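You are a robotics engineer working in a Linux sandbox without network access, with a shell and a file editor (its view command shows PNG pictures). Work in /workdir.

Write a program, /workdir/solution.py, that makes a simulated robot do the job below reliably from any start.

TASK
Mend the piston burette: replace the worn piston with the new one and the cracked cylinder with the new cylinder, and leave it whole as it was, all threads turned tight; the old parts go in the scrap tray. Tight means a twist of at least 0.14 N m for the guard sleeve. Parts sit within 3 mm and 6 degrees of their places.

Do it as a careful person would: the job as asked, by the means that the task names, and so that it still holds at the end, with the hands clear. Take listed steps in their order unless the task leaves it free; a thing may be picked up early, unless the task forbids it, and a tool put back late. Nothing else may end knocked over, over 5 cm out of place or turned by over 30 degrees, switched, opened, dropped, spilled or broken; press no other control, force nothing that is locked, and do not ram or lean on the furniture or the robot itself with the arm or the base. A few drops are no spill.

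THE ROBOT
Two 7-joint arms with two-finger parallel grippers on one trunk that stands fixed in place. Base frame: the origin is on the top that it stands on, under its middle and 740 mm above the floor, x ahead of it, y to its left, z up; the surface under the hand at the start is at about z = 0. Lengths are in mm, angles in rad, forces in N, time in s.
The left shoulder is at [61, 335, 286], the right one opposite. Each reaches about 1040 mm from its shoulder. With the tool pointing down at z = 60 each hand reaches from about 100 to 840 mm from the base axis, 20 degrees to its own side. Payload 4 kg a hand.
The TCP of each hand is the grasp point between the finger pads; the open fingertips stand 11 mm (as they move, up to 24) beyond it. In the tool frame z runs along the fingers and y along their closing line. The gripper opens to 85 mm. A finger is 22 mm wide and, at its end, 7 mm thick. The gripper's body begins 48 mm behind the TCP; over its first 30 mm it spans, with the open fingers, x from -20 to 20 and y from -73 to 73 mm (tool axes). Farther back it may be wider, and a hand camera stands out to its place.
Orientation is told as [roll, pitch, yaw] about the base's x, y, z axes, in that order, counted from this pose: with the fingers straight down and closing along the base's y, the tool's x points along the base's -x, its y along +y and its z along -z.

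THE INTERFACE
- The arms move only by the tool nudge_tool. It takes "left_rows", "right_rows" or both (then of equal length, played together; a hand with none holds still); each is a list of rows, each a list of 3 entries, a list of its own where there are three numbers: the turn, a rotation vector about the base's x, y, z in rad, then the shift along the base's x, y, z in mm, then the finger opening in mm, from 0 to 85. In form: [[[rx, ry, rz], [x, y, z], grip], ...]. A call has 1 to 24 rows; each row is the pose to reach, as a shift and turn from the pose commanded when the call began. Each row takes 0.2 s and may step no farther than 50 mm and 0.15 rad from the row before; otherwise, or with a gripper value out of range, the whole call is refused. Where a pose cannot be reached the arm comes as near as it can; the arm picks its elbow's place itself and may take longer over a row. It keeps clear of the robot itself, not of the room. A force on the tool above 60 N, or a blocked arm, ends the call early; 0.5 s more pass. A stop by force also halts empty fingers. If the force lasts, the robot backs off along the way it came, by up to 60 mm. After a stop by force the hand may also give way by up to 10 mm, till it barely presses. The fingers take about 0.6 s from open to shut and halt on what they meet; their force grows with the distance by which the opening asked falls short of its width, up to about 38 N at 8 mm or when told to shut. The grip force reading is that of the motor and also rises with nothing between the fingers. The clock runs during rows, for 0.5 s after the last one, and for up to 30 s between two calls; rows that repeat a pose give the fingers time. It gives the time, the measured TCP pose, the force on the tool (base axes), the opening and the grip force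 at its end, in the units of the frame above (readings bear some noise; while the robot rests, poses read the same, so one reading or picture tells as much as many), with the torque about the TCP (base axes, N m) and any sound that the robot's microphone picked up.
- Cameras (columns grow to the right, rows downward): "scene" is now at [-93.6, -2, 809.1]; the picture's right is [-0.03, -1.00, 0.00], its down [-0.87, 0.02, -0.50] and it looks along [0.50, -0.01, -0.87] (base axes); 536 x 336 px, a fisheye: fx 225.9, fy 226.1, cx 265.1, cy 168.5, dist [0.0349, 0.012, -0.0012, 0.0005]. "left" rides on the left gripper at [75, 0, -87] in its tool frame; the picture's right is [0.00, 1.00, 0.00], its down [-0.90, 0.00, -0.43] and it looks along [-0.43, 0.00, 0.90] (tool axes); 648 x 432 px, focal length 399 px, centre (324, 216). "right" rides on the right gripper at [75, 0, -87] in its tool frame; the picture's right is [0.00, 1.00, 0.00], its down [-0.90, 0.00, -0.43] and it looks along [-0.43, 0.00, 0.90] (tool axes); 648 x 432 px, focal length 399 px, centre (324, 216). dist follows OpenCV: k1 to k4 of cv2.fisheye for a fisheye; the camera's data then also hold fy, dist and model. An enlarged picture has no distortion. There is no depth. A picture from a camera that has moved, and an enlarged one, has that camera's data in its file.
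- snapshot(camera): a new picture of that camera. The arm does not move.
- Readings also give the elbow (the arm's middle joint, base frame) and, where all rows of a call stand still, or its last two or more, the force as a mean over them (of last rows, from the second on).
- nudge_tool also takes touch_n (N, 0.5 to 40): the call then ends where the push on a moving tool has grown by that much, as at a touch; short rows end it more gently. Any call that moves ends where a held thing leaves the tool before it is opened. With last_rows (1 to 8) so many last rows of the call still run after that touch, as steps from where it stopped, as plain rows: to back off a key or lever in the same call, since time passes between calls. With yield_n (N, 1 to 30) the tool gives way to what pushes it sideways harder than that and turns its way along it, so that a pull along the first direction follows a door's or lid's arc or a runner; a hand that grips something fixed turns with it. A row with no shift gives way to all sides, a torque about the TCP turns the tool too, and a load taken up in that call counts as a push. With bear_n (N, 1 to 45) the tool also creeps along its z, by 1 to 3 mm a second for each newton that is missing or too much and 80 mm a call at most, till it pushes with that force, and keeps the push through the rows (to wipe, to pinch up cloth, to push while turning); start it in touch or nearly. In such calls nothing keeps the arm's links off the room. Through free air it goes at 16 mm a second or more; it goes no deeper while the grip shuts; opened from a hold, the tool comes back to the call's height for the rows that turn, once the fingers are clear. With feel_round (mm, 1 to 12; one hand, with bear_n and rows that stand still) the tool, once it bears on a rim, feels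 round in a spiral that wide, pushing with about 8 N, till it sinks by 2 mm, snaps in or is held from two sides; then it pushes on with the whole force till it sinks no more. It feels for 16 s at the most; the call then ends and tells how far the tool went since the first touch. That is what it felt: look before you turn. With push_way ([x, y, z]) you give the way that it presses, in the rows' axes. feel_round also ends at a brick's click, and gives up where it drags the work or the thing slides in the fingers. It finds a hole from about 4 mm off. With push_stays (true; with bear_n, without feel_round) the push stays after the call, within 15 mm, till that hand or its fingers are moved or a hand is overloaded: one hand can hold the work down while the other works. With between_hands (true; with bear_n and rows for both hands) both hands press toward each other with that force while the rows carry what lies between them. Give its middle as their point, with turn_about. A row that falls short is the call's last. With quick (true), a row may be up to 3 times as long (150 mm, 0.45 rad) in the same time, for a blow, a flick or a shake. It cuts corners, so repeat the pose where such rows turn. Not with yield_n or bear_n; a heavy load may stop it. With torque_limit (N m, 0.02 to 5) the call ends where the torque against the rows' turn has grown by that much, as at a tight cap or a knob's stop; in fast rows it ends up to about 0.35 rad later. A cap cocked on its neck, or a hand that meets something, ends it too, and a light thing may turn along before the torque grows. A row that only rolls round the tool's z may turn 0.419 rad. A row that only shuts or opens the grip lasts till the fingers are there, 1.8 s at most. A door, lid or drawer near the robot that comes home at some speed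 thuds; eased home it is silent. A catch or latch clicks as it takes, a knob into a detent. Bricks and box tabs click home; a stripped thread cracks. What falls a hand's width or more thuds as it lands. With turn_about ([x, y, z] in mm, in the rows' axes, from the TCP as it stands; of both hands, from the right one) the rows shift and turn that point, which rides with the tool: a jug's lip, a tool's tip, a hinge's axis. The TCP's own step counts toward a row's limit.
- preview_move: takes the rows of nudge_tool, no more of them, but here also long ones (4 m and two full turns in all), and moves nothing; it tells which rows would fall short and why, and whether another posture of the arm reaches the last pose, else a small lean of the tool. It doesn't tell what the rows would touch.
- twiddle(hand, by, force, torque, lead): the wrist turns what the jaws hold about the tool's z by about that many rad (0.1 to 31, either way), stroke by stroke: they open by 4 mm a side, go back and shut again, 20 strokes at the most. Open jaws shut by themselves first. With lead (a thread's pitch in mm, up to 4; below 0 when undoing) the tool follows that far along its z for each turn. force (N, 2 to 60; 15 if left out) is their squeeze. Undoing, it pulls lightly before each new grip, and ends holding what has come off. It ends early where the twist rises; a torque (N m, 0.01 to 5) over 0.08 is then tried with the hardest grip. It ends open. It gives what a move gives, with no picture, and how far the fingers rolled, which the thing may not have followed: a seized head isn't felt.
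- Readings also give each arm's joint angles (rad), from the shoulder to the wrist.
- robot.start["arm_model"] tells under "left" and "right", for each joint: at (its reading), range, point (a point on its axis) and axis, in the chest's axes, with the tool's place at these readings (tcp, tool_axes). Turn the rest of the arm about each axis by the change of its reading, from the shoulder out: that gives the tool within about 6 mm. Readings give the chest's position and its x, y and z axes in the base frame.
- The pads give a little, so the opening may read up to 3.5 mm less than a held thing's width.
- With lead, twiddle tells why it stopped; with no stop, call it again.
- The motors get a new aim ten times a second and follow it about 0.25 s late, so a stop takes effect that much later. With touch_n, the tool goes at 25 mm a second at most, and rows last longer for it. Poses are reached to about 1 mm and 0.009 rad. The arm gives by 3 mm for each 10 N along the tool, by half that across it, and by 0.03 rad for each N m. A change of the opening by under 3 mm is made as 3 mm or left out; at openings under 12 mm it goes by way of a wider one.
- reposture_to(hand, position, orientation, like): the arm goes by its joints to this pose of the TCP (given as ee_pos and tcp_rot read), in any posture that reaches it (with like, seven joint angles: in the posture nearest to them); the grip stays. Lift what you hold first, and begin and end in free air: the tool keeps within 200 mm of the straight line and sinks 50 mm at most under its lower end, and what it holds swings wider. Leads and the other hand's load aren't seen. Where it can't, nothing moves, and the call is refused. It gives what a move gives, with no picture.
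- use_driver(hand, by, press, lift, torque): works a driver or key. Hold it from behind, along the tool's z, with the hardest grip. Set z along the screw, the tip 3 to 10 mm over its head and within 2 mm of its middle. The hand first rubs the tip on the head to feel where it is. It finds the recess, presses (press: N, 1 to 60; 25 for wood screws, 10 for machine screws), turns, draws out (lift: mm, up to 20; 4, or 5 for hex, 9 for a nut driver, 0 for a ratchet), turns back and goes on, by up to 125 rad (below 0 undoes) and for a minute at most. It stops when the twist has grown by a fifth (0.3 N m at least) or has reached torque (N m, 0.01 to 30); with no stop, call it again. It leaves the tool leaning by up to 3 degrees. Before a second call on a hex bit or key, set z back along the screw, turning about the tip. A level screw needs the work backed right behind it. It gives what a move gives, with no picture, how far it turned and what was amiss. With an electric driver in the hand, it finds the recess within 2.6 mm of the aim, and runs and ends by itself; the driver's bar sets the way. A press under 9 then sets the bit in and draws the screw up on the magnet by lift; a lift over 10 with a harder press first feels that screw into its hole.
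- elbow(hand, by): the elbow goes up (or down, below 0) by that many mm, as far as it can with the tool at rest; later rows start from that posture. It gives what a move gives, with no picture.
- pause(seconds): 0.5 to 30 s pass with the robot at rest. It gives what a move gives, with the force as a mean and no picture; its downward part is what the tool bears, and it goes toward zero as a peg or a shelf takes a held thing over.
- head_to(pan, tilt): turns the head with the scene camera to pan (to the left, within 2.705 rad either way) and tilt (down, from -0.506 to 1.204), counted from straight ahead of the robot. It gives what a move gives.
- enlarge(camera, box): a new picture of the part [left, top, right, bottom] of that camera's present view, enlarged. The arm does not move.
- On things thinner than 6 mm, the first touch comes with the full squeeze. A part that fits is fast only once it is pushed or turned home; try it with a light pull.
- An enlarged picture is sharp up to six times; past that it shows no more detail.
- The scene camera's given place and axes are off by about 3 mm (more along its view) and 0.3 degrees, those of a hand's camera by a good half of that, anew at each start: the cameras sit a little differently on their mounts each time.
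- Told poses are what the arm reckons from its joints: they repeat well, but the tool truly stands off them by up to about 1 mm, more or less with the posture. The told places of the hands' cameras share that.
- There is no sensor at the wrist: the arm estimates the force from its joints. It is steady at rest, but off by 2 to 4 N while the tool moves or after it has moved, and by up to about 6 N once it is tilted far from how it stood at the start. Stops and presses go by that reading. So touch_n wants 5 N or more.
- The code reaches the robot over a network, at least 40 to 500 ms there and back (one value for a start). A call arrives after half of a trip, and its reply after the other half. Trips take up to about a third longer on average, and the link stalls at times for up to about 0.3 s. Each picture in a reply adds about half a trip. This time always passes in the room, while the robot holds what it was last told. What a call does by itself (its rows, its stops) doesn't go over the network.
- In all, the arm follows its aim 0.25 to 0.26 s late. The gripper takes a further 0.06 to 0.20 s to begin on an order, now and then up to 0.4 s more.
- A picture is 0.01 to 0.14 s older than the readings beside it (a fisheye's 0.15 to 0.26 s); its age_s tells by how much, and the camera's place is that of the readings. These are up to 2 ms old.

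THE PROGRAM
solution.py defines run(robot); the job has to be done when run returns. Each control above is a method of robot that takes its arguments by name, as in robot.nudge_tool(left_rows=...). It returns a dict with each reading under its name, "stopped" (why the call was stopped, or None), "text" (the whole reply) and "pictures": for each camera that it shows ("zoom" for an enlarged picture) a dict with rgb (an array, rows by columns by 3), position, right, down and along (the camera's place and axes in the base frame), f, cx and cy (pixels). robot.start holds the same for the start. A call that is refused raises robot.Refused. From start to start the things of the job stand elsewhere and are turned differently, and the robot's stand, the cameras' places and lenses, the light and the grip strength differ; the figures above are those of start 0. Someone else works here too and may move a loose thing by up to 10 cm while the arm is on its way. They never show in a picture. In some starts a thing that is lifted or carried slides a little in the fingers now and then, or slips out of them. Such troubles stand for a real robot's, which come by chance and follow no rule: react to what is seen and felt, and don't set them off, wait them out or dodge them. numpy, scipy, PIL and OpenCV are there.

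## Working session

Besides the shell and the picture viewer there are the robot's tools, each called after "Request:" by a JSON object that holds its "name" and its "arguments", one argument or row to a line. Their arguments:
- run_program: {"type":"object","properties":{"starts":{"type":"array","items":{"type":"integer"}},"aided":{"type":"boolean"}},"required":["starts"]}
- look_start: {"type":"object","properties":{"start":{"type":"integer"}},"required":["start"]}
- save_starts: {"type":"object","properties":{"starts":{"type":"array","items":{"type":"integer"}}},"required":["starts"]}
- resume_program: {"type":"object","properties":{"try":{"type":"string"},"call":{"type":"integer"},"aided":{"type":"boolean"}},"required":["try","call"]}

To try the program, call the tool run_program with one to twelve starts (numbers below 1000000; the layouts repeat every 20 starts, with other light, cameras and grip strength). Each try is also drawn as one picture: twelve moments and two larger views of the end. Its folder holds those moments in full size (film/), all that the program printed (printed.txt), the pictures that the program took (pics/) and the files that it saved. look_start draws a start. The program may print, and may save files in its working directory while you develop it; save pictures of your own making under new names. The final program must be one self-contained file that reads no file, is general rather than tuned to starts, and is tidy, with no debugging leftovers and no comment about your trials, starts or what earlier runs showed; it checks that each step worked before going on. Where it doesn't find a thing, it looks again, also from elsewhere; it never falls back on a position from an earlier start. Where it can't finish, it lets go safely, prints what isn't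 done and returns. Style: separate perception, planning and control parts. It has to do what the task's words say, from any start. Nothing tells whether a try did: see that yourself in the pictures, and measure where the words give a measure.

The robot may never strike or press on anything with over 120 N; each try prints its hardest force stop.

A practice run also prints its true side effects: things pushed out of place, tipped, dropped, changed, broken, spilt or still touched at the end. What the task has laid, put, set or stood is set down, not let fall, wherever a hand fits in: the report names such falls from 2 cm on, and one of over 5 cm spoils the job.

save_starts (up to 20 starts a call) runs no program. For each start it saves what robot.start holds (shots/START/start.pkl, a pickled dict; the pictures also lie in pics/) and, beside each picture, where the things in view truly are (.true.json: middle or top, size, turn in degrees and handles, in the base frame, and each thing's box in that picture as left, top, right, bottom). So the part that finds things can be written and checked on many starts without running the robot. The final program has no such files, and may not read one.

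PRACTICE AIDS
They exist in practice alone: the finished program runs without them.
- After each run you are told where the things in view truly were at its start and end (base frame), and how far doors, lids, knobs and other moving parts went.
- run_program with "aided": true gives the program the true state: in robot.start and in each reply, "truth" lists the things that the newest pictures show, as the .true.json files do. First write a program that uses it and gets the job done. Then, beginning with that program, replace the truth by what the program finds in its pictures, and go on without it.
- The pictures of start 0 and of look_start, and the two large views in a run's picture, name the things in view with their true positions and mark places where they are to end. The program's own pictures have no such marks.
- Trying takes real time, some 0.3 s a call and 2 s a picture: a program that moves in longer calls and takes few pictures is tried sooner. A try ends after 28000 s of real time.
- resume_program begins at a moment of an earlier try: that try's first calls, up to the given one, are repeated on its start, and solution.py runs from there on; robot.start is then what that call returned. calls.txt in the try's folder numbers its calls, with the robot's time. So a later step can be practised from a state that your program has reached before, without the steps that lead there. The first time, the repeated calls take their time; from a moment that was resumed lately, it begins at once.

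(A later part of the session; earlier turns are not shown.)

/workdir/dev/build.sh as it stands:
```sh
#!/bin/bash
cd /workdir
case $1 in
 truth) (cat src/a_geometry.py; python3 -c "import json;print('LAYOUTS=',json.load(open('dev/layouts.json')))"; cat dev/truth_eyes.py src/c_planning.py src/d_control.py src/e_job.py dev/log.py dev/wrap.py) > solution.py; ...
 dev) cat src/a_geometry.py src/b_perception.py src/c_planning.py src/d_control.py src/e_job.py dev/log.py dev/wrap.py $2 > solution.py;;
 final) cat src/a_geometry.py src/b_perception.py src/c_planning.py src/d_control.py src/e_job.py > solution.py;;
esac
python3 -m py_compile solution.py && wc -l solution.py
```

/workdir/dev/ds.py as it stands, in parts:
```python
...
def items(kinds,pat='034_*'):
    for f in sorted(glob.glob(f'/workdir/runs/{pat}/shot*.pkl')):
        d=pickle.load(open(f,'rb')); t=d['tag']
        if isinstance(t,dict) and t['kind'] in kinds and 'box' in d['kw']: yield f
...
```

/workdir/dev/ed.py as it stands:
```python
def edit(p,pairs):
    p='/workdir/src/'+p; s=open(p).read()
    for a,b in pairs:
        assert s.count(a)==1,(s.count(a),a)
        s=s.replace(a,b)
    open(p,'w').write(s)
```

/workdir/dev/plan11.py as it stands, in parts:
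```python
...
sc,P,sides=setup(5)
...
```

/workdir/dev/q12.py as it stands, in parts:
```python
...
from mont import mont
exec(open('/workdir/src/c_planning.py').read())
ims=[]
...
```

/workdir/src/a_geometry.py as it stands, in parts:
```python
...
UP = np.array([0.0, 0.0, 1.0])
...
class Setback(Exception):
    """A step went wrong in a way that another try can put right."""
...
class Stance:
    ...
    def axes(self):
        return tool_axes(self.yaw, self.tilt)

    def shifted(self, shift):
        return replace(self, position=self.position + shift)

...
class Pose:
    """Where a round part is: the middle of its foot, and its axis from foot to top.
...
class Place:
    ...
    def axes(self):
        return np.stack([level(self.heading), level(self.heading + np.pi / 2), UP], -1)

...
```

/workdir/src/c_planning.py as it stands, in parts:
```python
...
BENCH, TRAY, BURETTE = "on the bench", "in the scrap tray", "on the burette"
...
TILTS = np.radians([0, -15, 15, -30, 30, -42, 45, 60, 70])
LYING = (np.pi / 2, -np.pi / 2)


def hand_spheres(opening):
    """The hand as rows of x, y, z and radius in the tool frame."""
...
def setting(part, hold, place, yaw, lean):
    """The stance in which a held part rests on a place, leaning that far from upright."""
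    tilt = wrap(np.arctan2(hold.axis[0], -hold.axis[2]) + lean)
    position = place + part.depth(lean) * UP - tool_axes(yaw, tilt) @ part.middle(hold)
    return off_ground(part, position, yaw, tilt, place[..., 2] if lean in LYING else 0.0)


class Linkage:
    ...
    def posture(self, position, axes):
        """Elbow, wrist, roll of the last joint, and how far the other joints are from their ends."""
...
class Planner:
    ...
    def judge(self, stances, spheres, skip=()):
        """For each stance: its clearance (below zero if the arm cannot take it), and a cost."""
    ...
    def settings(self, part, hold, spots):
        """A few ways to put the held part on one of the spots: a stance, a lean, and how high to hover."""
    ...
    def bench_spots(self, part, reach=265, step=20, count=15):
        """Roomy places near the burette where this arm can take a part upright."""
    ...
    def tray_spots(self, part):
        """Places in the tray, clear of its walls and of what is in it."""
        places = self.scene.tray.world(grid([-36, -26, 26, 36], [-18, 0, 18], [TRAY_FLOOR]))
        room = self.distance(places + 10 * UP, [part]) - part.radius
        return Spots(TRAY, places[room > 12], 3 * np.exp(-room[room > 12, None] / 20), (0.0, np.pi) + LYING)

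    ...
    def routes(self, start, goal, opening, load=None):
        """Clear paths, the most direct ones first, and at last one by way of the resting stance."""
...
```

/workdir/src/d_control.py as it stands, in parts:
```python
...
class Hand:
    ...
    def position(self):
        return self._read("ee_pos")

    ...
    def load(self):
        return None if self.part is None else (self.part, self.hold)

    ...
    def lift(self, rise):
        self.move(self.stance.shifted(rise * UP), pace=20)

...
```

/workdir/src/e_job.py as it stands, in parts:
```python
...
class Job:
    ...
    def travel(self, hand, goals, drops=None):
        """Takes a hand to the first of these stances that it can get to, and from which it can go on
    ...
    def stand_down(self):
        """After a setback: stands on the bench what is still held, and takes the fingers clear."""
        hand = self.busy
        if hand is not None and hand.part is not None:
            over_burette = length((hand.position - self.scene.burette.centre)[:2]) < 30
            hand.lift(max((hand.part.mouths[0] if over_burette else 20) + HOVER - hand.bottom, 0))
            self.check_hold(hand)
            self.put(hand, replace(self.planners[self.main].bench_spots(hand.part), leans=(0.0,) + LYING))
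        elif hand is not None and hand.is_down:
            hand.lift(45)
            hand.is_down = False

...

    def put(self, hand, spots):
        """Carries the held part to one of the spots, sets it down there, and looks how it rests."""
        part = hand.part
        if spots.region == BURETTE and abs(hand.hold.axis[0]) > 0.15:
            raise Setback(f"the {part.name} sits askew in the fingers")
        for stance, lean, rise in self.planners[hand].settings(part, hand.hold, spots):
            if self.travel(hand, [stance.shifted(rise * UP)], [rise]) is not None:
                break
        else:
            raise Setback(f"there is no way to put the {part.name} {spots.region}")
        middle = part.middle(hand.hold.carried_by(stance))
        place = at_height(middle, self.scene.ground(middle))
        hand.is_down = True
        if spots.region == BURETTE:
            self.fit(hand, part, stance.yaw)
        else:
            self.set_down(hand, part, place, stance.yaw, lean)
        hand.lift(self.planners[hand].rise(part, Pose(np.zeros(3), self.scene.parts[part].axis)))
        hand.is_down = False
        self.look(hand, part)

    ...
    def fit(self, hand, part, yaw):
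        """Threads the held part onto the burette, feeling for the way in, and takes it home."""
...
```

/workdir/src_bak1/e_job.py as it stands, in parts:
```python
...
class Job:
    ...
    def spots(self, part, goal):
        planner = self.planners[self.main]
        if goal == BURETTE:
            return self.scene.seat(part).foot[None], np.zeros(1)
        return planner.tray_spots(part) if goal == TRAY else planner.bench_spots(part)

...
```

```bash
cd /workdir; cat src/b_perception.py
```

```text
# ======================================================================================
# Perception
# ======================================================================================

FAINTEST_EDGE = 1.0
COLOUR_WEIGHT = 5.0


class Picture:
    """A picture without distortion, and the edges in it."""

    def __init__(self, data, offset=0.0):
        self.shades = data["rgb"].astype(np.float32)
        self.position = np.array(data["position"]) + offset
        self.axes = np.stack([data["right"], data["down"], data["along"]], -1)
        self.focal, self.middle = data["f"], np.array([data["cx"], data["cy"]])
        self._edges = {}

    def pixels(self, points):
        local = (points - self.position) @ self.axes
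        return local[..., :2] / np.maximum(local[..., 2:], 1.0) * self.focal + self.middle

    def shows(self, points):
        pixels = self.pixels(points)
        return ((pixels > 0) & (pixels < self.shades.shape[1::-1])).all(-1)

    def point(self, pixel, z):
        """The point at that height which shows in a pixel."""
        ray = self.axes @ np.append((pixel - self.middle) / self.focal, 1.0)
        return self.position + ray * (z - self.position[2]) / ray[2]

    def scale(self, point):
        """Pixels to the mm at a point."""
        return self.focal / length(point - self.position)

    @staticmethod
    def sample(values, pixels):
        return cv2.remap(values, pixels.astype(np.float32), None, cv2.INTER_LINEAR)

    def edges(self, blur):
        """The direction across each edge as a doubled angle, of about unit length where it is clear."""
        blur = round(2 * blur) / 2
        if blur in self._edges:
            return self._edges[blur]
        if blur > 0:
            self._edges[blur] = cv2.GaussianBlur(self.edges(0), (0, 0), blur)
        else:
            smooth = cv2.GaussianBlur(self.shades, (0, 0), 1.0)
            smooth += (COLOUR_WEIGHT - 1) * (smooth - smooth.mean(-1, keepdims=True))
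            across, down = (cv2.Sobel(smooth, cv2.CV_32F, *order, scale=0.2) for order in ((1, 0), (0, 1)))
            doubled = np.dstack([(across ** 2 - down ** 2).sum(-1), (2 * across * down).sum(-1)])
            strength = length(doubled)
            weight = 0.55 * (strength + FAINTEST_EDGE ** 2 + 2 * np.median(strength)) ** -0.9
            self._edges[blur] = (doubled * weight[..., None]).astype(np.float32)
        return self._edges[blur]

    def colours(self):
        """For each pixel: how much more red than blue it is, and how much lighter than most."""
        red, green, blue = np.moveaxis(np.log(cv2.GaussianBlur(self.shades, (0, 0), 1.0) + 12), -1, 0)
        return red - blue, green - np.median(green)

    def agreement(self, points, tangents, blur):
        """For bits of lines in space: near 1 where an edge runs along them, about 0 elsewhere."""
        pixels = self.pixels(points)
        across, down = np.moveaxis(unit(self.pixels(points + tangents) - pixels), -1, 0)
        found = self.sample(self.edges(blur), pixels)
        return found[..., 0] * (down ** 2 - across ** 2) - found[..., 1] * 2 * across * down


def climb(score, count, step):
    """The numbers near zero at which a score has its peak."""
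    simplex = np.vstack([np.zeros(count), step * np.eye(count)])
    options = {"initial_simplex": simplex, "xatol": step / 20, "fatol": 1.0}
    return minimize(lambda numbers: -score(numbers), simplex[0], method="Nelder-Mead", options=options).x


class Outline:
    """The edges of a round part.

    A ring is a radius, a height, and the side from which all of it shows (1 from the top, -1 from
    the foot, 0 from neither). A hole is a ring that shows from its side alone. A wall is a radius
    and two heights. A disc hides what is behind it.
    """

    def __init__(self, rings, walls, holes=(), discs=()):
        turns = (np.arange(28) + 0.5) * np.pi / 14
        bits = [(radius, height, turn, side, 0, outer) for outer, edges in enumerate((holes, rings))
                for radius, height, side in edges for turn in turns]
        bits += [(radius, height, 0, 0, flank, 1) for radius, low, high in walls for flank in (-1, 1)
                 for height in np.arange(low + 1.5, high, 3.0)]
        self.bits, self.discs = np.array(bits).T, discs
        self.rim = np.array(rings + walls)[:, :2]
        self.groups = (self.bits[4][:, None] == [-1, 0, 1]).astype(float)

    def foot_clearance(self, axis):
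        """Height of the foot above the ground that the part rests on."""
        return np.max(self.rim[:, 0] * length(axis[:2]) - self.rim[:, 1] * axis[2])

    def trace(self, poses, eye):
        """Points and tangents of the edges for each pose, and how much of each the eye can see."""
        radius, height, turn, side, flank, outer = self.bits
        foot, axis = np.broadcast_arrays(np.atleast_2d(poses.foot), poses.axis)
        above = ((eye - foot) * axis).sum(-1, keepdims=True)
        toward = eye - foot - above * axis
        away = length(toward)[:, None]
        frame = np.stack([toward / away, np.cross(axis, toward / away), axis], 1)
        turn = turn + flank * np.arccos(np.minimum(radius / away, 1))
        cos, sin, height = np.cos(turn), np.sin(turn), np.broadcast_to(height, turn.shape)
        points = foot[:, None] + np.stack([radius * cos, radius * sin, height], -1) @ frame
        tangents = np.where(flank[:, None] != 0, UP, np.stack([-sin, cos, 0 * cos], -1)) @ frame
        seen = (outer * away * cos > radius - 0.01) | (side * (above - height) > 0)
        for disc_radius, disc_height in self.discs:
            share = (disc_height - height) / (above - height)
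            passing = np.hypot(radius * cos + share * (away - radius * cos), radius * sin * (1 - share))
            seen &= (share <= 0) | (share > 1) | (passing > disc_radius - 0.3)
        slant = np.minimum(3 * away / np.hypot(away, above), 1)
        return points, tangents, seen * np.where(flank != 0, slant, 1)

    def scores(self, picture, poses, blur):
        """How well the picture bears out each pose: on the whole, and in the weakest of the rings,
        the one wall and the other wall."""
        points, tangents, seen = self.trace(poses, picture.position)
        found = picture.agreement(points, tangents, blur) * seen
        whole = found.sum(-1) / np.maximum(seen.sum(-1), 1)
        return whole, ((found @ self.groups + whole[:, None]) / (seen @ self.groups + 1)).min(-1)


PISTON_OUTLINE = Outline(
    rings=[(9.9, 0.5, -1), (9.9, 16.5, 0), (9.9, 17.6, 0), (9.9, 20.5, 0), (9.9, 21.6, 0),
           (9.9, 24.4, 1), (8.45, 25.8, 1)],
    walls=[(9.9, 0, 24.5)], holes=[(4.0, 1.0, -1), (5.2, 0, -1)])
CYLINDER_OUTLINE = Outline(
    rings=[(13, 0.7, -1), (10.2, 0.7, -1), (13, 69.3, 1), (10.2, 69.3, 1)]
    + [(13.05, height, 0) for height in (15, 25, 35, 45, 55)],
    walls=[(12.95, 0, 70)])
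OUTLINES = {
    OLD_PISTON: PISTON_OUTLINE, NEW_PISTON: PISTON_OUTLINE,
    OLD_CYLINDER: CYLINDER_OUTLINE, NEW_CYLINDER: CYLINDER_OUTLINE,
    HEAD: Outline(
        rings=[(10, 0.7, -1), (13.8, 8.4, -1), (13.6, 19.7, 1), (4.95, 20.2, 0), (4.95, 34.3, 1), (3.45, 35.8, 1)],
        walls=[(10, 0, 8), (13.85, 8, 20), (4.95, 20, 35)], discs=[(13.8, 8.4), (13.6, 19.7)]),
    SLEEVE: Outline(
        rings=[(25.1, 0, -1), (24.9, 15, 0), (24.9, 80.2, 0), (24.85, 89, 1)],
        walls=[(25.5, 0, 14), (23.4, 14, 80), (25.5, 80, 89)],
        holes=[(20.8, 0, -1), (6.45, 89, 1)], discs=[(25.35, 80.6)]),
}


class Panel:
    """A flat rectangle that belongs to a square thing, given by its middle and half of two sides."""

    def __init__(self, middle, along, across):
        half = np.array([along, across], float)
        corners = middle + np.array([[1, 1], [-1, 1], [-1, -1], [1, -1]]) @ half
        sides = np.roll(corners, -1, axis=0) - corners
        self.middle, self.size = middle, length(half[0])
        self.border = (corners + np.linspace(0.05, 0.95, 20)[:, None, None] * sides).reshape(-1, 3)
        self.tangents = np.tile(unit(sides), (20, 1))
        shares = grid(*2 * [[-1.2, -1.1, -0.9, -0.75, -0.3, 0.3, 0.75, 0.9, 1.1, 1.2]])
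        self.area, inside = middle + shares @ half, np.abs(shares).max(-1) < 1
        self.contrast = unit(inside - inside.mean())

    def scores(self, picture, values, places, blur):
        """For rows of x, y and turn along the rim: how well edges follow the border, and values fill it."""
        turns = Rotation.from_rotvec(np.outer(-places[:, 2] / self.size, UP)).as_matrix()
        centres = places[:, None] * [1, 1, 0]
        found = picture.sample(values, picture.pixels(centres + self.area @ turns))
        edges = picture.agreement(centres + self.border @ turns, self.tangents @ turns, blur)
        return (edges.mean(-1) + unit(found - found.mean(-1, keepdims=True)) @ self.contrast) / 2

    def locate(self, picture, values, guesses, reach):
        """The best place within reach of one of the guesses, after its score."""
        def score(place, blur):
            return self.scores(picture, values, place[None], blur)[0]

        step, fits = reach / 6, []
        headings = np.arange(0, 2 * np.pi * self.size, max(step, 4))
        for x, y, _ in guesses:
            places = grid(x + around(reach, step), y + around(reach, step), headings)
            rough = np.concatenate([self.scores(picture, values, batch, step / 4)
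                                    for batch in np.array_split(places, 20)])
            for place in places[np.argsort(-rough)[:6]]:
                for blur in (step / 5, 0.5):
                    place = place + climb(lambda change: score(place + change, blur), 3, step / 2 + 1)
                fits.append((score(place, 0.5), Place(at_height(place, 0), wrap(place[2] / self.size))))
        return max(fits, key=lambda fit: fit[0])


BASE_TOP = Panel(BASE_SIZE[2] * UP, *np.diag(BASE_SIZE / 2)[:2])
TRAY_RIM = Panel(TRAY_SIZE[2] * UP, *np.diag(TRAY_SIZE / 2)[:2])
LEAFLET_RISE = np.array([0, LEAFLET_LEAN, 1]) * LEAFLET_SIZE[2] / 2
LEAFLET_FACE = Panel(LEAFLET_RISE - [0, LEAFLET_SIZE[1] / 2, 0], [LEAFLET_SIZE[0] / 2, 0, 0], LEAFLET_RISE)


def blobs(values, size, count):
    """The pixels at which patches of about that size stand out most."""
    values = cv2.GaussianBlur(values, (0, 0), size) - cv2.GaussianBlur(values, (0, 0), 2 * size)
    rows, columns = np.nonzero(values == ndimage.maximum_filter(values, 4 * size))
    return np.c_[columns, rows][np.argsort(-values[rows, columns])[:count]]


def find_furniture(picture):
    """The burette, the scrap tray and the leaflet in a view of the whole bench, each after its score."""
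    def guesses(values, size, count, z):
        return [picture.point(pixel, z) for pixel in blobs(values, size, count)]

    red, light, blue = (np.ascontiguousarray(channel) for channel in np.moveaxis(picture.shades, -1, 0))
    redness, blueness = red - np.maximum(light, blue), blue - np.maximum(light, red)
    paper = ndimage.grey_closing(light, 7)
    ink = cv2.GaussianBlur((paper - light) * (paper > np.median(light)), (0, 0), 3).clip(4, 10)
    return (BASE_TOP.locate(picture, light, guesses(blueness, 2, 6, HEAD.seat + HEAD.height), 9),
            TRAY_RIM.locate(picture, redness, guesses(redness, 12, 1, TRAY_SIZE[2]), 20),
            LEAFLET_FACE.locate(picture, paper + 10 * ink, guesses(ink, 40, 2, LEAFLET_RISE[2]), 72))


def varied(part, pose, change):
    """Poses that differ by a shift of the part's middle and a change of its axis, six numbers in all."""
    axis = unit(pose.axis + change[..., 3:])
    return Pose(part.middle(pose) + change[..., :3] - part.height / 2 * axis, axis)


def stacked(poses):
    return Pose(np.vstack([pose.foot for pose in poses]), np.vstack([pose.axis for pose in poses]))


def likeness(picture, part):
    """For each pixel: how well its colour suits the part. The part averages 1 or more."""
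    warmth, lightness = picture.colours()
    if part == HEAD:
        return 2.5 * (warmth < -0.4)
    if part == SLEEVE:
        return 2.5 * ((warmth > 0.3) | (lightness < -0.1))
    if part == NEW_PISTON:
        return 4.0 * (np.abs(warmth) < 0.4) * (lightness > 0.08)
    if part == NEW_CYLINDER:
        return 1.1 * (np.abs(warmth) < 0.4) * (lightness > -0.75)
    return 4.0 * (warmth > 0.4)


class Finder:
    """Finds one part in one picture, from rough to fine. Its axis may swing about the hinge."""

    def __init__(self, picture, part, hinge=UP):
        self.picture, self.part, self.hinge = picture, part, hinge
        self.outline, self.likeness, self.gripped, self.ruled_out = OUTLINES[part], None, None, []
        self._plane = np.array([np.cross(hinge, UP), UP])

    def _edge_scores(self, poses, blur):
        scale = self.picture.scale(np.atleast_2d(self.part.middle(poses)).mean(0))
        whole, weakest = self.outline.scores(self.picture, poses, blur * scale)
        if self.gripped is not None:
            sideways = length((self.part.middle(poses) - self.part.middle(self.gripped))[..., :2])
            whole -= np.minimum(sideways / 9, 0.5) ** 2 + (length(poses.axis - self.gripped.axis) / 0.3) ** 2
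        return whole, weakest

    def _scores(self, poses, blur):
        """A loose part also has to show all of its outline, and its colour."""
        whole, weakest = self._edge_scores(poses, blur)
        if self.likeness is None:
            return whole
        points = poses.at(np.linspace(0.15, 1, 5) * self.part.height).reshape(5, -1, 3)
        colour = self.picture.sample(self.likeness, self.picture.pixels(points)).mean(0)
        return (whole + weakest) / 2 * np.minimum(colour, 1)

    def _ways(self, pose):
        """Changes of pose that each move the outline about a mm; the first goes along the line of sight."""
        ray = unit(self.part.middle(pose) - self.picture.position)
        sideways = unit(np.cross(ray, self.picture.axes[:, 1]))
        ways = [np.r_[shift, 0, 0, 0] for shift in (3 * ray, sideways, np.cross(ray, sideways))]
        swing = np.cross(self.hinge, pose.axis)
        return np.array(ways + [np.r_[0, 0, 0, 3 * swing / self.part.height]] * int(length(swing) > 0.3))

    def _likeliest(self, poses, blur, count):
        """Those of many poses that the picture bears out best, no two of them alike."""
        batches = np.array_split(np.arange(len(poses.foot)), len(poses.foot) // 1000 + 1)
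        scores = np.concatenate([self._scores(poses[batch], blur) for batch in batches])
        for _ in range(min(count, len(scores))):
            best = scores.argmax()
            yield poses[best]
            scores[(length(poses.foot - poses.foot[best]) < 3) & (poses.axis @ poses.axis[best] > 0.98)] = -1

    def _neighbours(self, pose):
        ways = self._ways(pose)[1:]
        steps = [around(2, 1), around(2, 1), around(3, 1.5)][:len(ways)]
        return varied(self.part, pose, grid(*steps) @ ways)

    def _sharpened(self, pose):
        def score(numbers, blur):
            return self._edge_scores(varied(self.part, pose, numbers @ ways), blur)[0][0] - (numbers[0] / 25) ** 2

        ways = self._ways(pose)
        numbers = np.zeros(len(ways))
        for blur, step in ((0.4, 0.6), (0.12, 0.25)):
            numbers = numbers + climb(lambda change: score(numbers + change, blur), len(ways), step)
        pose = varied(self.part, pose, numbers @ ways)
        return self._scores(pose, 0.12)[0] - (numbers[0] / 25) ** 2, pose

    def _find(self, poses):
        """The best pose near any of these, which may be 4 mm apart, after its score."""
        near = stacked([self._neighbours(pose) for pose in self._likeliest(poses, 1.4, 40)])
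        return max(map(self._sharpened, self._likeliest(near, 0.4, 4)), key=lambda fit: fit[0])

    def _open_places(self, scene, centre, reach):
        """Places near the centre where the part has room and would be in sight, and where edges show."""
        places = at_height(centre, 0) + grid(around(reach, 4), around(reach, 4), [0])
        for tried in self.ruled_out:
            places = places[length(places - tried) > 14]
        places[:, 2] = scene.ground(places)
        middles = places + self.part.radius * UP
        busy = length(self.picture.edges(0)) * self.likeness
        busy = cv2.GaussianBlur(busy, (0, 0), self.part.radius * self.picture.scale(centre))
        busy = self.picture.sample(busy, self.picture.pixels(middles)[:, None])[:, 0]
        scene = replace(scene, posts=[(start, end, radius - 12) for start, end, radius in scene.posts])
        free = self.picture.shows(middles) & (scene.distance(middles) > self.part.radius - 5)
        free[free] = scene.sightline(places[free] + self.part.height * UP, self.picture.position) > -4
        order = np.argsort(-busy)
        return places[order[free[order]][:1500]]

    def on_ground(self, scene, centre, reach, axes):
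        """Finds the part resting within reach of a place, its axis about like one of these."""
        blur = self.part.radius * self.picture.scale(centre) / 3
        self.likeness = cv2.GaussianBlur(likeness(self.picture, self.part).astype(np.float32), (0, 0), blur)
        places = self._open_places(scene, centre, reach)
        if len(places) == 0:
            return 0.0, None
        poses = []
        for axis in axes:
            shift = at_height(-self.part.height / 2 * axis, self.outline.foot_clearance(axis))
            poses.append(Pose(places + shift, np.tile(axis, (len(places), 1))))
        score, pose = self._find(stacked(poses))
        ray = self.part.middle(pose) - self.picture.position
        rise = scene.ground(self.part.middle(pose)) + self.outline.foot_clearance(pose.axis) - pose.foot[2]
        return score, Pose(pose.foot + ray * rise / ray[2], pose.axis)

    def hints(self, scene, centre, reach, axes):
        """The best few matches for a part that rests within reach of a place, each after its score."""
        for _ in range(3):
            score, pose = self.on_ground(scene, centre, reach, axes)
            if score < Eyes.HINTED:
                return
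            yield score, pose
            self.ruled_out.append(at_height(self.part.middle(pose), 0))

    def near(self, guess, shifts):
        """Finds the part with its axis about as guessed, and its foot shifted by about one of these."""
        return self._find(Pose(guess.foot + shifts, np.tile(guess.axis, (len(shifts), 1))))

    def in_hand(self, guess, gripped):
        """Finds the part near a guess. It slides down more readily than it leaves the line on which it was gripped."""
        self.gripped = gripped
        return self.near(guess, grid(around(6, 2), around(9, 3)) @ self._plane)

    def swung(self, guess, pivot):
        """Finds the part turned from the guess by any angle about the hinge."""
        turns = Rotation.from_rotvec(np.outer(around(1.6, 0.08), self.hinge))
        self.gripped = None
        return self._find(stacked([Pose(pivot + shift + turns.apply(guess.foot - pivot), turns.apply(guess.axis))
                                   for shift in grid(around(6, 3), around(6, 3)) @ self._plane]))

    def on_burette(self, scene):
        """Finds the part on the axis of the burette, at whatever height it is."""
        seat = scene.seat(self.part)
        score, pose = self.near(seat, np.outer(np.arange(0, min(self.part.mouths[-1] - self.part.seat, 40) + 4, 3), UP))
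        ray = self.part.middle(pose) - self.picture.position
        share = (seat.foot - pose.foot)[:2] @ ray[:2] / (ray[:2] @ ray[:2] + 0.1 * ray[2] ** 2)
        return score, Pose(pose.foot + share * ray)


def attitudes(part):
    """The axes with which a part can come to rest."""
    ring = level(np.arange(24) * np.pi / 12)
    if part == HEAD:
        return np.vstack([UP, ring, unit(ring - 0.6 * UP)])
    return np.vstack([UP, ring[:12]] if part in CYLINDERS else [UP, -UP, ring])


class Lens:
    """Where a camera sits on what carries it, and in which pixels things show before enlarging."""

    def __init__(self, data, position, axes):
        self.mount = (data["position"] - position) @ axes
        self.axes = axes.T @ np.stack([data["right"], data["down"], data["along"]], -1)
        self.focal, self.middle = data["f"], np.array([data["cx"], data["cy"]])
        self.size, self.fisheye = np.array(data["rgb"].shape[1::-1]), data.get("model") == "fisheye"

    def box(self, points, margin, aspect):
        """The part of the view that shows these points of the carrier's frame, and a margin round them."""
        local = (points - self.mount) @ self.axes
        angle = np.arctan2(length(local[:, :2]), local[:, 2])[:, None]
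        pixels = self.middle + self.focal * unit(local[:, :2]) * (angle if self.fisheye else np.tan(angle))
        spread = self.focal * margin / (length(local) if self.fisheye else local[:, 2])[:, None]
        low, high = (pixels - spread).min(0), (pixels + spread).max(0)
        half = np.clip(((high - low) / [2 * aspect, 2]).max(), 40, self.size[1] / 2) * np.array([aspect, 1])
        centre = np.clip((low + high) / 2, half, self.size - half)
        return np.r_[centre - half, centre + half].round().astype(int).tolist()


class Eyes:
    """Takes pictures and tells what they show."""
    HEAD_TILT = 1.15
    OVERVIEW = (-140, -148, 140, 132)
    FURNITURE_SEEN = 0.65
    HINTED, SEEN, FOUND, SURE = 0.22, 0.27, 0.42, 0.58
    TILE = 140.0

    def __init__(self, robot, hands):
        self.robot, self.head, self.head_offset = robot, None, np.zeros(3)
        self.lenses = {hand: Lens(robot.start["pictures"][hand.side], hand.position, hand.axes) for hand in hands}

    def _enlarged(self, camera, box):
        return self.robot.enlarge(camera=camera, box=box)["pictures"]["zoom"]

    def _turn_head(self, pan):
        self.robot.head_to(pan=pan, tilt=self.HEAD_TILT)
        self.head = Lens(self.robot.snapshot(camera="scene")["pictures"]["scene"], np.zeros(3), np.eye(3))

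    def _from_hand(self, hand, part, pose, reach):
        lens = self.lenses[hand]
        box = lens.box(pose.seen_from(hand).at(np.array([0, part.height])), part.radius + reach, 1.5)
        return Picture({**self._enlarged(hand.side, box), "position": hand.position + hand.axes @ lens.mount})

    def furniture(self):
        """The places of the burette, the scrap tray and the leaflet."""
        best = 3 * [(0.0, None)]
        for pan in (0.0, 0.5, -0.5):
            self._turn_head(pan)
            box = (np.tile(self.head.middle, 2) + self.OVERVIEW).round().astype(int).tolist()
            found = find_furniture(Picture(self._enlarged("scene", box)))
            best = [max(fits, key=lambda fit: fit[0]) for fits in zip(best, found)]
            if min(score for score, _ in best) > self.FURNITURE_SEEN:
                break
        if min(score for score, _ in best[:2]) < self.FURNITURE_SEEN - 0.15:
            raise Failure("the burette and the scrap tray cannot both be seen")
        if pan != 0:
            self._turn_head(0.0)
        burette, tray, leaflet = (place for _, place in best)
        if burette.local(leaflet.centre)[1] < 0:
            burette = replace(burette, heading=burette.heading + np.pi)
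        return burette, tray, leaflet

    def glimpse(self, part, place, axes, scene):
        """The best matches for a part that the head camera sees round a place, each after its score."""
        box = self.head.box(place + np.outer([0, part.height], UP), self.TILE + 35, 1.0)
        picture = Picture(self._enlarged("scene", box), self.head_offset)
        return list(Finder(picture, part).hints(scene, place, self.TILE + 10, axes))

    def sight(self, hand, part, guess, scene):
        """The pose of a part that rests close to the guess, either way round, or None."""
        finder = Finder(self._from_hand(hand, part, guess, 12), part)
        if scene.on_burette(guess):
            score, pose = finder.on_burette(scene)
        else:
            fit, flipped = (finder.on_ground(scene, part.middle(guess), 12, [end * guess.axis]) for end in (1, -1))
            score, pose = flipped if flipped[0] > max(fit[0] + 0.1, self.FOUND) else fit
        return pose if score > self.SEEN else None

    def spot(self, hand, part, place, axes, scene):
        """The pose of a loose part anywhere round a place, or None."""
        for _, hint in Finder(self._from_hand(hand, part, Pose(place), 110), part).hints(scene, place, 120, axes):
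            finder = Finder(self._from_hand(hand, part, hint, 12), part)
            score, pose = finder.on_ground(scene, part.middle(hint), 16, axes)
            if score > self.FOUND:
                return pose
        return None

    def grip(self, hand):
        """The pose of the held part in the tool frame, or None."""
        guess = hand.hold.carried_by(hand)
        finder = Finder(self._from_hand(hand, hand.part, guess, 8), hand.part, hinge=hand.axes[:, 1])
        score, pose = finder.in_hand(guess, hand.first_hold.carried_by(hand))
        if score < self.FOUND:
            swung = finder.swung(guess, hand.position + PINCH_DEPTH * hand.axes[:, 2])
            score, pose = swung if swung[0] > max(score + 0.1, self.FOUND) else (score, pose)
        return pose.seen_from(hand) if score > self.SEEN else None

    def sleeve_view(self, hand, guess):
        """Where the foot of the sleeve seems to be, from where that is seen, and the tool's axes; or None."""
        picture = self._from_hand(hand, SLEEVE, guess, 20)
        score, pose = Finder(picture, SLEEVE).near(guess, grid(around(24, 4), around(24, 4), [0]))
        return (pose.foot, picture.position, hand.axes) if score > self.FOUND else None

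    def calibrate(self, hand, views, seat):
        """From views of the sleeve: corrects the cameras' places, and tells how far the seat is off."""
        rows, misses = [np.eye(3, 5) / 2], [np.zeros(3)]
        for foot, eye, axes in views:
            ray = unit(foot + SLEEVE.height / 2 * UP - eye)
            weight = 4 * np.eye(3) - 3 * np.outer(ray, ray)
            rows.append(weight @ np.hstack([-axes, np.eye(3, 2)]))
            misses.append(weight @ (foot - seat.foot))
        solution = np.linalg.lstsq(np.vstack(rows), np.concatenate(misses), rcond=None)[0]
        self.lenses[hand].mount += solution[:3]
        self.head_offset = at_height(solution[3:], 0)
        return self.head_offset
```

```bash
cd /workdir/dev; python3 plan11.py; cat plan.py; cat plan4.py
```

```text
['right', 'left']
0 33 (0.0,) []
1 34 (0.0,) []
2 33 (1.5707963267948966, -1.5707963267948966) [('right', np.float64(1.57), np.float64(-0.52)), ('right', np.float64(1.57), np.float64(-0.73)), ('left', np.float64(0.87), np.float64(0.79)), ('left', np.float64(0.7), np.float64(1.05))]
0 [118.] [array([0.]), array([0.23])]
30 [118.] [array([0.]), array([0.24])]
60 [118.] [array([0.]), array([0.27])]
100 [115.] [array([0.]), array([0.32])]
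150 [118.] [array([0.]), array([0.39])]
200 [105.] [array([0.]), array([0.42])]
250 [104.] [array([0.]), array([0.25])]
[]
rest 5
Pose(foot=array([-2.98899428e+00,  3.46455163e-15,  4.82291004e+00]), axis=array([0.5      , 0.       , 0.8660254])) Pose(foot=array([-2.23120194,  0.        ,  4.38600606]), axis=array([ 4.68868228e-01, -6.10744838e-06,  8.83268127e-01]))
60.000000000000036 [303.68226548 -20.          23.85172093] 2 552 0.6898178571408713 1
62.03914417825903 [303.82787966 -19.9999206   23.30509699] 0 532 0.6812960314700744 0
import sys,pickle,json,time
sys.path.insert(0,'/workdir/dev')
for f in ('a_geometry','c_planning'): exec(open(f'/workdir/src/{f}.py').read())
L=json.load(open('/workdir/dev/layouts.json'))
st=pickle.load(open('/workdir/shots/0/start.pkl','rb'))
ARMS={s:Linkage(st['arm_model'][s],np.array(st['chest position'])) for s in ('left','right')}
def setup(n):
    T=L[str(n%20)]; pl=lambda k:Place(at_height(T.get(k,dict(p=[800,-32]))['p'],0),np.radians(T.get(k,dict(yaw=0))['yaw']))
    sc=Scene(pl('guard sleeve'),pl('scrap tray'),pl('burette leaflet'),TRUNK+ARMS['left'].column+ARMS['right'].column)
    if sc.burette.local(sc.leaflet.centre)[1]<0: sc.burette=replace(sc.burette,heading=sc.burette.heading+np.pi)
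    P={'left':Planner(sc,ARMS['left'],ARMS['right']),'right':Planner(sc,ARMS['right'],ARMS['left'])}
    sides=sorted(P,key=lambda s:-P[s].upright_reach(sc.burette.centre))
    sc.parts={p:sc.seat(p) for p in (SLEEVE,HEAD,OLD_CYLINDER,OLD_PISTON)}
    for p in (NEW_PISTON,NEW_CYLINDER): sc.parts[p]=Pose(at_height(T[p.name]['p'],0))
    return sc,P,sides
def bring(sc,P,sides,part,goal):
    log=[]
    for _ in range(12):
        found=None
        for spots in P[sides[0]].stops(part,goal):
            for s in sides[:1 if spots.region==BURETTE else 2]:
                for pose,grasps in P[s].ways_to_take(part,sc.parts[part],spots):
                    h=grasps[0].shifted(P[s].rise(part,pose)*UP)
                    if next(P[s].routes(ARMS[s].rest,h,part.opening),False): found=(spots,s,pose,grasps[0]); break
                if found: break
            if found: break
        if not found:
            pose=sc.parts[part]
            k=next(((s,st,k) for s in sides if pose.lean>.3 for st,k in P[s].strokes(part) if next(P[s].routes(ARMS[s].rest,st.shifted(42*UP),0.),False)),None)
            if k is None: return log+['FAIL']
            slide=abs(unit(k[2])@pose.axis)>.5; sc.parts[part]=Pose(pose.foot+k[2]*(1 if slide else .5),pose.axis); log.append(k[0][0]+('slide' if slide else 'roll')); continue
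        spots,s,pose,g=found; hold=pose.seen_from(g); del sc.parts[part]
        stance,lean,rise=next(P[s].settings(part,hold,spots))
        q=hold.carried_by(stance); m=part.middle(q); sc.parts[part]=q if spots.region==BURETTE else Pose(q.foot+(sc.ground(m)+part.depth(lean)-m[2])*UP,q.axis); log.append(f"{s[0]}{np.degrees(g.tilt):.0f}")
        if spots.region==goal and (lean==0 or goal==TRAY): return log
    return log+['LOOP']
SEQ=[(SLEEVE,BENCH),(HEAD,BENCH),(OLD_CYLINDER,TRAY),(OLD_PISTON,TRAY),(NEW_PISTON,BURETTE),(NEW_CYLINDER,BURETTE),(HEAD,BURETTE),(SLEEVE,BURETTE)]
if __name__=='__main__':
    for n in range(20):
        t=time.time(); sc,P,sides=setup(n)
        v=[[len(P[s].views(sc.parts[p].foot)) for s in sides] for p in (NEW_PISTON,NEW_CYLINDER)]
        print(n,sides[0],v,*[','.join(bring(sc,P,sides,p,g)) for p,g in SEQ],f'{time.time()-t:.0f}s')
from plan import *
from multiprocessing import Pool
from collections import Counter
def one(a):
    seed,mode=a; rng=np.random.default_rng(seed); n=seed%20; sc,P,sides=setup(n); k=rng.integers(0 if mode!='moved' else 4,8)
    for p,g in SEQ[:k]:
        if bring(sc,P,sides,p,g)[-1] in('FAIL','LOOP'): return (mode,n,'pre',p.name,None,None)
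    part,goal=SEQ[k]; old=sc.parts.pop(part)
    for _ in range(200):
        d=level(rng.uniform(0,7))*(rng.uniform(40,100) if mode=='moved' else rng.uniform(0,150 if seed%2 else 350)); c=at_height(old.foot+d,0)
        ax=UP if mode=='moved' else -UP if mode=='inv' else level(rng.uniform(0,7))
        pose=Pose(c+part.depth(0 if mode!='lying' else np.pi/2)*UP-ax*part.height/2,ax)
        sp=part_spheres(part,pose)
        if sc.ground(c)==0 and sc.on_bench(c,10) and (10 if mode=='moved' else 2)<(sc.distance(sp[:,:3])-sp[:,3]).min()<(25 if mode=='lying' else 1e9): break
    if mode=='inv' and part not in (NEW_PISTON,OLD_PISTON,SLEEVE): return None
    sc.parts[part]=pose; t=time.time(); log=bring(sc,P,sides,part,goal)
    return (mode,n,log[-1] if log[-1] in('FAIL','LOOP') else 'ok',part.name,c[:2].round().tolist(),log,round(np.degrees(bearing(ax))),round(float(sc.distance(c+10*UP,[part]))),round(time.time()-t))
if __name__=='__main__':
    jobs=[(s,m) for m in sys.argv[2:] for s in range(int(sys.argv[1]))]
    with Pool(2) as Q: R=[r for r in Q.map(one,jobs,2) if r]
    print(Counter((r[0],r[2]) for r in R)); print(Counter(len(r[5]) for r in R if r[2]=='ok'), 'max t',max(r[-1] for r in R if r[2]!='pre'))
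    for r in R:
        if r[2]!='ok': print(r)
```

```bash
cd /workdir/dev; cat >> plan11.py <<'E'
print(sc.burette, spots.places[:,:2].round().tolist())
s=setting(part,h0,pl,y,-np.pi/2); sph=hand_spheres(38); gaps,_=p.judge(s,sph,[part]); e,w,roll,slack=p.arm.posture(s.position,s.axes)
print(((slack>0)&(abs(roll)<2.55)).sum(), np.sort(gaps)[::-1][:300:10].round())
c=s.position[:,None]+sph[:,:3]@s.axes.transpose(0,2,1); print((c[...,2]-sph[:,3]).min(-1)[:3])
E
python3 plan11.py | tail -4
```

```text
Place(centre=array([208., 100.,   0.]), heading=np.float64(-1.5707963267948966)) [[288.0, -20.0], [248.0, -20.0], [208.0, -20.0], [408.0, -220.0], [408.0, -260.0], [448.0, -260.0], [448.0, -220.0], [408.0, -300.0], [488.0, -260.0], [288.0, 20.0], [448.0, -300.0], [488.0, -220.0], [408.0, -340.0], [488.0, -300.0], [528.0, -260.0], [528.0, -220.0], [168.0, 220.0], [408.0, -180.0], [208.0, 220.0], [328.0, 100.0], [328.0, 60.0], [568.0, -220.0], [128.0, 180.0], [448.0, -180.0], [328.0, 220.0], [488.0, -180.0], [248.0, 220.0], [528.0, -180.0], [288.0, 220.0], [568.0, -180.0], [208.0, 260.0], [328.0, 260.0], [208.0, 300.0]]
80 [11. -1. -1. -1. -1. -1. -1. -1. -1. -1. -1. -1. -1. -1. -1. -1. -1. -1.
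 -1. -1. -1. -1. -1. -1. -1. -1. -1. -1. -1. -1.]
[4.15815352 4.15815352 4.15815352]
```

```bash
cd /workdir/dev; cat ed.py; cat > /tmp/e1.py <<'E'
import sys; sys.path.insert(0,'/workdir/dev')
from ed import edit
edit('e_job.py',[
("""            self.put(hand, replace(self.planners[self.main].bench_spots(hand.part), leans=(0.0,) + LYING))
""","""            near = self.planners[self.main].bench_spots(hand.part)
            far = self.planners[hand].bench_spots(hand.part, reach=700, step=40, count=60)
            self.put(hand, replace(near, leans=ANY_WAY_UP[:3]), replace(far, leans=ANY_WAY_UP))
"""),
('''    def put(self, hand, spots):
        """Carries the held part to one of the spots, sets it down there, and looks how it rests."""
        part = hand.part
        if spots.region == BURETTE and abs(hand.hold.axis[0]) > 0.15:
            raise Setback(f"the {part.name} sits askew in the fingers")
        for stance, lean, rise in self.planners[hand].settings(part, hand.hold, spots):
            if self.travel(hand, [stance.shifted(rise * UP)], [rise]) is not None:
                break
        else:
            raise Setback(f"there is no way to put the {part.name} {spots.region}")
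''','''    def put(self, hand, *choices):
        """Carries the held part to the first of the spots that suits, sets it down, and looks how it rests."""
        part, planner, region = hand.part, self.planners[hand], choices[0].region
        if region == BURETTE and abs(hand.hold.axis[0]) > 0.15:
            raise Setback(f"the {part.name} sits askew in the fingers")
        for stance, lean, rise in (way for spots in choices for way in planner.settings(part, hand.hold, spots)):
            if self.travel(hand, [stance.shifted(rise * UP)], [rise]) is not None:
                break
        else:
            raise Setback(f"there is no way to put the {part.name} {region}")
'''),
("""        if spots.region == BURETTE:
            self.fit(hand, part, stance.yaw)""","""        if region == BURETTE:
            self.fit(hand, part, stance.yaw)"""),
("hand.lift(self.planners[hand].rise(part, Pose(np.zeros(3), self.scene.parts[part].axis)))","hand.lift(planner.rise(part, Pose(np.zeros(3), self.scene.parts[part].axis)))"),
])
edit('c_planning.py',[
("LYING = (np.pi / 2, -np.pi / 2)\n","LYING = (np.pi / 2, -np.pi / 2)\nANY_WAY_UP = (0.0, *LYING, np.pi)\n"),
("(0.0, np.pi) + LYING)","(0.0, np.pi, *LYING))"),
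])
E
python3 /tmp/e1.py; cat >> plan11.py <<'E'
far=replace(p.bench_spots(part,reach=700,step=40,count=60),leans=ANY_WAY_UP); near=replace(p.bench_spots(part),leans=ANY_WAY_UP[:3])
for sp_ in (near,far): print([(s.position.round(),round(s.tilt,2),round(l,1),len(list(p.routes(st,s.shifted(r*UP),12,(part,hold))))) for s,l,r in p.settings(part,hold,sp_)])
E
python3 plan11.py | tail -2
```

```text
def edit(p,pairs):
    p='/workdir/src/'+p; s=open(p).read()
    for a,b in pairs:
        assert s.count(a)==1,(s.count(a),a)
        s=s.replace(a,b)
    open(p,'w').write(s)
[]
[(array([ 571., -356.,   23.]), np.float64(1.08), -1.6, 5), (array([ 571., -436.,   23.]), np.float64(1.08), -1.6, 5), (array([288., -16.,  29.]), np.float64(-0.49), 3.1, 5), (array([ 412., -221.,   29.]), np.float64(-0.49), 3.1, 5), (array([ 412., -259.,   29.]), np.float64(-0.49), 3.1, 5), (array([ 412., -259.,   29.]), np.float64(-0.49), 3.1, 5)]
```

```bash
cd /workdir; ls runs | wc -l; ls runs | tr '\n' ' '; ls runs/041_start65; cat dev/log.py dev/wrap.py | head -70
```

```text
114
002_start0 003_start0 004_start0 005_start0 006_start0 007_start0 008_start0 009_start0 010_start0 011_start0 012_start0 013_start0 014_start0 015_start0 016_start0 017_start0 018_start20 018_start24 019_start20 019_start21 019_start22 019_start23 019_start24 019_start25 019_start26 019_start27 019_start28 019_start29 020_start30 020_start31 020_start32 020_start33 020_start34 020_start35 020_start36 020_start37 020_start38 020_start39 021_start33 022_start20 023_start21 023_start22 023_start23 023_start24 023_start25 023_start26 023_start27 023_start28 024_start24 024_start25 024_start29 024_start30 024_start31 024_start32 024_start33 024_start34 024_start35 024_start36 024_start37 024_start38 025_start37 026_start24 027_start37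 028_start24 029_start40 030_start41 030_start43 030_start44 030_start50 030_start53 030_start55 030_start57 030_start59 031_start41 031_start42 032_start45 032_start46 032_start47 032_start48 032_start49 032_start51 032_start52 032_start54 032_start56 032_start58 032_start63 032_start70 033_start48 033_start58 033_start59 034_start48 034_start58 034_start59 035_start59 036_start60 036_start61 036_start62 036_start64 036_start65 036_start66 036_start67 036_start68 037_start64 038_start64 039_start64 040_start60 041_start60 041_start64 041_start65 041_start66 041_start67 041_start69 041_start71 041_start72 calls.txt
film
film.png
log.txt
pics
printed.txt
shot0006.pkl
shot0007.pkl
shot0011.pkl
shot0014.pkl
shot0017.pkl
shot0020.pkl
shot0025.pkl
shot0029.pkl
shot0030.pkl
shot0034.pkl
shot0038.pkl
shot0039.pkl
shot0042.pkl
shot0081.pkl
shot0085.pkl
shot0090.pkl
shot0093.pkl
shot0099.pkl
shot0102.pkl
shot0107.pkl
shot0110.pkl
shot0116.pkl
shot0119.pkl
shot0124.pkl
shot0127.pkl
shot0134.pkl
shot0137.pkl
shot0142.pkl
shot0147.pkl
shot0152.pkl
shot0158.pkl
shot0161.pkl
shot0162.pkl
shot0163.pkl
shot0164.pkl
shot0165.pkl
shot0169.pkl
shot0170.pkl
shot0171.pkl
shot0174.pkl
shot0177.pkl
shot0178.pkl
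shot0182.pkl
shot0183.pkl
shot0184.pkl
shot0185.pkl
shot0189.pkl
shot0190.pkl
shot0193.pkl
shot0201.pkl
shot0203.pkl
shot0205.pkl
shot0207.pkl
shot0209.pkl
shot0211.pkl
shot0213.pkl
shot0215.pkl
shot0217.pkl
shot0219.pkl
shot0221.pkl
shot0223.pkl
shot0225.pkl
shot0227.pkl
shot0229.pkl
shot0231.pkl
solution.py

# ---- development-only wrapper: logs readings and saves pictures with the truth
import pickle as _pickle, time as _time
class _Spy:
    def __init__(s, robot, verbose=True):
        s._r=robot; s.start=robot.start; s.Refused=robot.Refused; s.n=0; s.verbose=verbose; s.truth={}; s.last=robot.start; s.tag=''
        s._note(robot.start)
    def _note(s,r):
        s.latest=r.get('truth')
        for t in r.get('truth',[]) or []: s.truth[t['name']]=t
    def __getattr__(s,name):
        fn=getattr(s._r,name)
        def call(**kw):
            s.n+=1
            r=fn(**kw); s._note(r)
            if name in('snapshot','enlarge'):
                p=list(r['pictures'].values())[0]
                meta={k:v for k,v in p.items() if k!='rgb'}
                ok,png=cv2.imencode('.png',np.ascontiguousarray(p['rgb'][...,::-1]))
                _pickle.dump(dict(cam=meta,png=png,kw=kw,truth=r.get('truth'),known=dict(s.truth),tag=s.tag,read={k:v for k,v in s.last.items() if k not in('pictures','text','truth','arm_model')}),open(f'shot{s.n:04d}.pkl','wb'))
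                if s.verbose: print(f'  #{s.n} {name} {kw.get("camera")}')
            elif name=='preview_move':
                if s.verbose and 'every row' not in r['text']: print(f'  #{s.n} preview', r['text'][:200])
            else:
                s.last=r
                side=kw.get('hand') or ('left' if 'left_rows' in kw else 'right')
                extra=[l[:170] for l in r['text'].split('\n') if not l.startswith(('left_','right_','chest','head pan','clock','left joints','right joints'))]
                opts={k:v for k,v in kw.items() if not k.endswith('rows') and k!='hand'}
                n=len(kw.get(side+'_rows',[]))
                if s.verbose: print(f"  #{s.n} {name[:5]} {side[0]}{n} {opts or ''} t{r['clock']} {r[side+'_ee_pos']} {r[side+'_tcp_rot']} F{r[side+'_force']} Mz{r[side+'_moment'][2]} w{r[side+'_gripper_width']} g{r[side+'_grip_force']} j7 {r[side+'_joint angles'][6]} el{[round(v) for v in r[side+'_elbow']]}", *extra)
            return r
        return call

_run=run
def run(robot):
    import time
    t=time.process_time(); spy=_Spy(robot,True)
    import sys, io
    class Tee:
        def __init__(s): s.f=open('log.txt','w'); s.o=sys.stdout
        def write(s,x): s.f.write(x); s.f.flush()
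        def flush(s): pass
    tee=Tee(); sys.stdout=tee
    try: _run(spy)
    finally:
        sys.stdout=tee.o
        L=[l.rstrip() for l in open('log.txt') if not l.startswith('  ')or 'SLID' in l]
        print('\n'.join(l[:150] for l in L[-2:]), 'cpu %.0f'%(time.process_time()-t))
```

```bash
cd /workdir; cat > dev/tray.py <<'E'
import glob,pickle,numpy as np,collections
c=collections.Counter()
for r in sorted(glob.glob('runs/*')):
    S=sorted(glob.glob(r+'/shot*.pkl'))
    if len(S)<5: continue
    first={};mx=collections.defaultdict(float)
    for s in S:
        for n,t in (pickle.load(open(s,'rb')).get('known') or {}).items():
            first.setdefault(n,np.array(t['centre'])); mx[n]=max(mx[n],np.linalg.norm((np.array(t['centre'])-first[n])[:2]))
    if first: c['runs']+=1
    for n,v in mx.items():
        if not any(k in n for k in('piston','cylinder','sleeve','valve')):
            c[n]+=1
            if v>3: print(r,n,round(v))
print(c)
E
python3 dev/tray.py
```

```text
Traceback (most recent call last):
  File "/workdir/dev/tray.py", line 9, in <module>
    first.setdefault(n,np.array(t['centre'])); mx[n]=max(mx[n],np.linalg.norm((np.array(t['centre'])-first[n])[:2]))
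                                ~^^^^^^^^^^
KeyError: 'centre'
```

```bash
cd /workdir; sed -i "s/            first.setdefault(n/            if 'centre' not in t: continue\n            first.setdefault(n/" dev/tray.py; python3 dev/tray.py; python3 - <<'E'
import pickle,glob
S=sorted(glob.glob('/workdir/runs/041_start65/shot*.pkl'))
for n,t in pickle.load(open(S[-1],'rb'))['known'].items(): print(n,str(t)[:260])
E
```

```text
Counter({'runs': 92, 'burette leaflet': 92, 'scrap tray': 89})
new cylinder {'name': 'new cylinder', 'centre': [304.0, 155.0, 35.0], 'size': [26.0, 26.0, 70.0], 'yaw': -66.0, 'tilt': 0, 'foot_top_z': [0.0, 70.0]}
guard sleeve {'name': 'guard sleeve', 'centre': [268.0, 280.0, 45.0], 'size': [50.0, 50.0, 89.0], 'yaw': 148.0, 'tilt': 0, 'foot_top_z': [0.0, 89.0]}
scrap {'name': 'scrap', 'top': [218.0, -150.0, 4.0], 'size': [144.0, 114.0], 'yaw': -90.0}
burette leaflet {'name': 'burette leaflet', 'centre': [462.0, 128.0, 133.0], 'size': [420.0, 193.0, 265.0], 'yaw': -93.0, 'tilt': 0, 'foot_top_z': [0.0, 265.0]}
scrap tray {'name': 'scrap tray', 'centre': [218.0, -150.0, 14.0], 'size': [150.0, 120.0, 28.0], 'yaw': -90.0, 'tilt': 0, 'foot_top_z': [0.0, 28.0]}
new piston {'name': 'new piston', 'centre': [60.0, -510.0, 51.0], 'size': [20.0, 20.0, 26.0], 'yaw': -161.0, 'tilt': 179, 'foot_top_z': [38.0, 64.0]}
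valve head {'name': 'valve head', 'centre': [88.0, 140.0, 18.0], 'size': [28.0, 28.0, 36.0], 'yaw': -130.0, 'tilt': 0, 'foot_top_z': [0.0, 36.0]}
cracked cylinder {'name': 'cracked cylinder', 'centre': [233.0, -112.0, 39.0], 'size': [26.0, 26.0, 70.0], 'yaw': -91.0, 'tilt': 0, 'foot_top_z': [4.0, 74.0]}
worn piston {'name': 'worn piston', 'centre': [216.0, -173.0, 17.0], 'size': [20.0, 20.0, 26.0], 'yaw': -116.0, 'tilt': 0, 'foot_top_z': [4.0, 30.0]}
```

```bash
cd /workdir; dev/build.sh final; awk 'length>120{print FILENAME": "FNR": "length}' solution.py; python3 -m pyflakes solution.py 2>&1 | head; python3 - <<'E'
import ast,re,collections
s=open('/workdir/solution.py').read(); t=ast.parse(s)
names=[]
for n in ast.walk(t):
    if isinstance(n,(ast.FunctionDef,ast.ClassDef)): names.append(n.name)
    if isinstance(n,ast.Assign):
        for x in n.targets:
            for y in ast.walk(x):
                if isinstance(y,ast.Name) and y.id.isupper(): names.append(y.id)
                if isinstance(y,ast.Attribute): names.append(y.attr)
for n in set(names):
    if len(re.findall(r'\b'+n+r'\b',s))<2 and not n.startswith('__'): print('unused',n)
E
grep -n -i -E "start [0-9]|trial|run [0-9]|debug|todo" solution.py
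```

```text
1753 solution.py
python3.13: No module named pyflakes
```

```bash
cd /workdir; cp -r src src_bak4; cat dev/probe.py dev/inject.py > dev/_x.py; dev/build.sh dev dev/_x.py
```

```text
1863 solution.py
```

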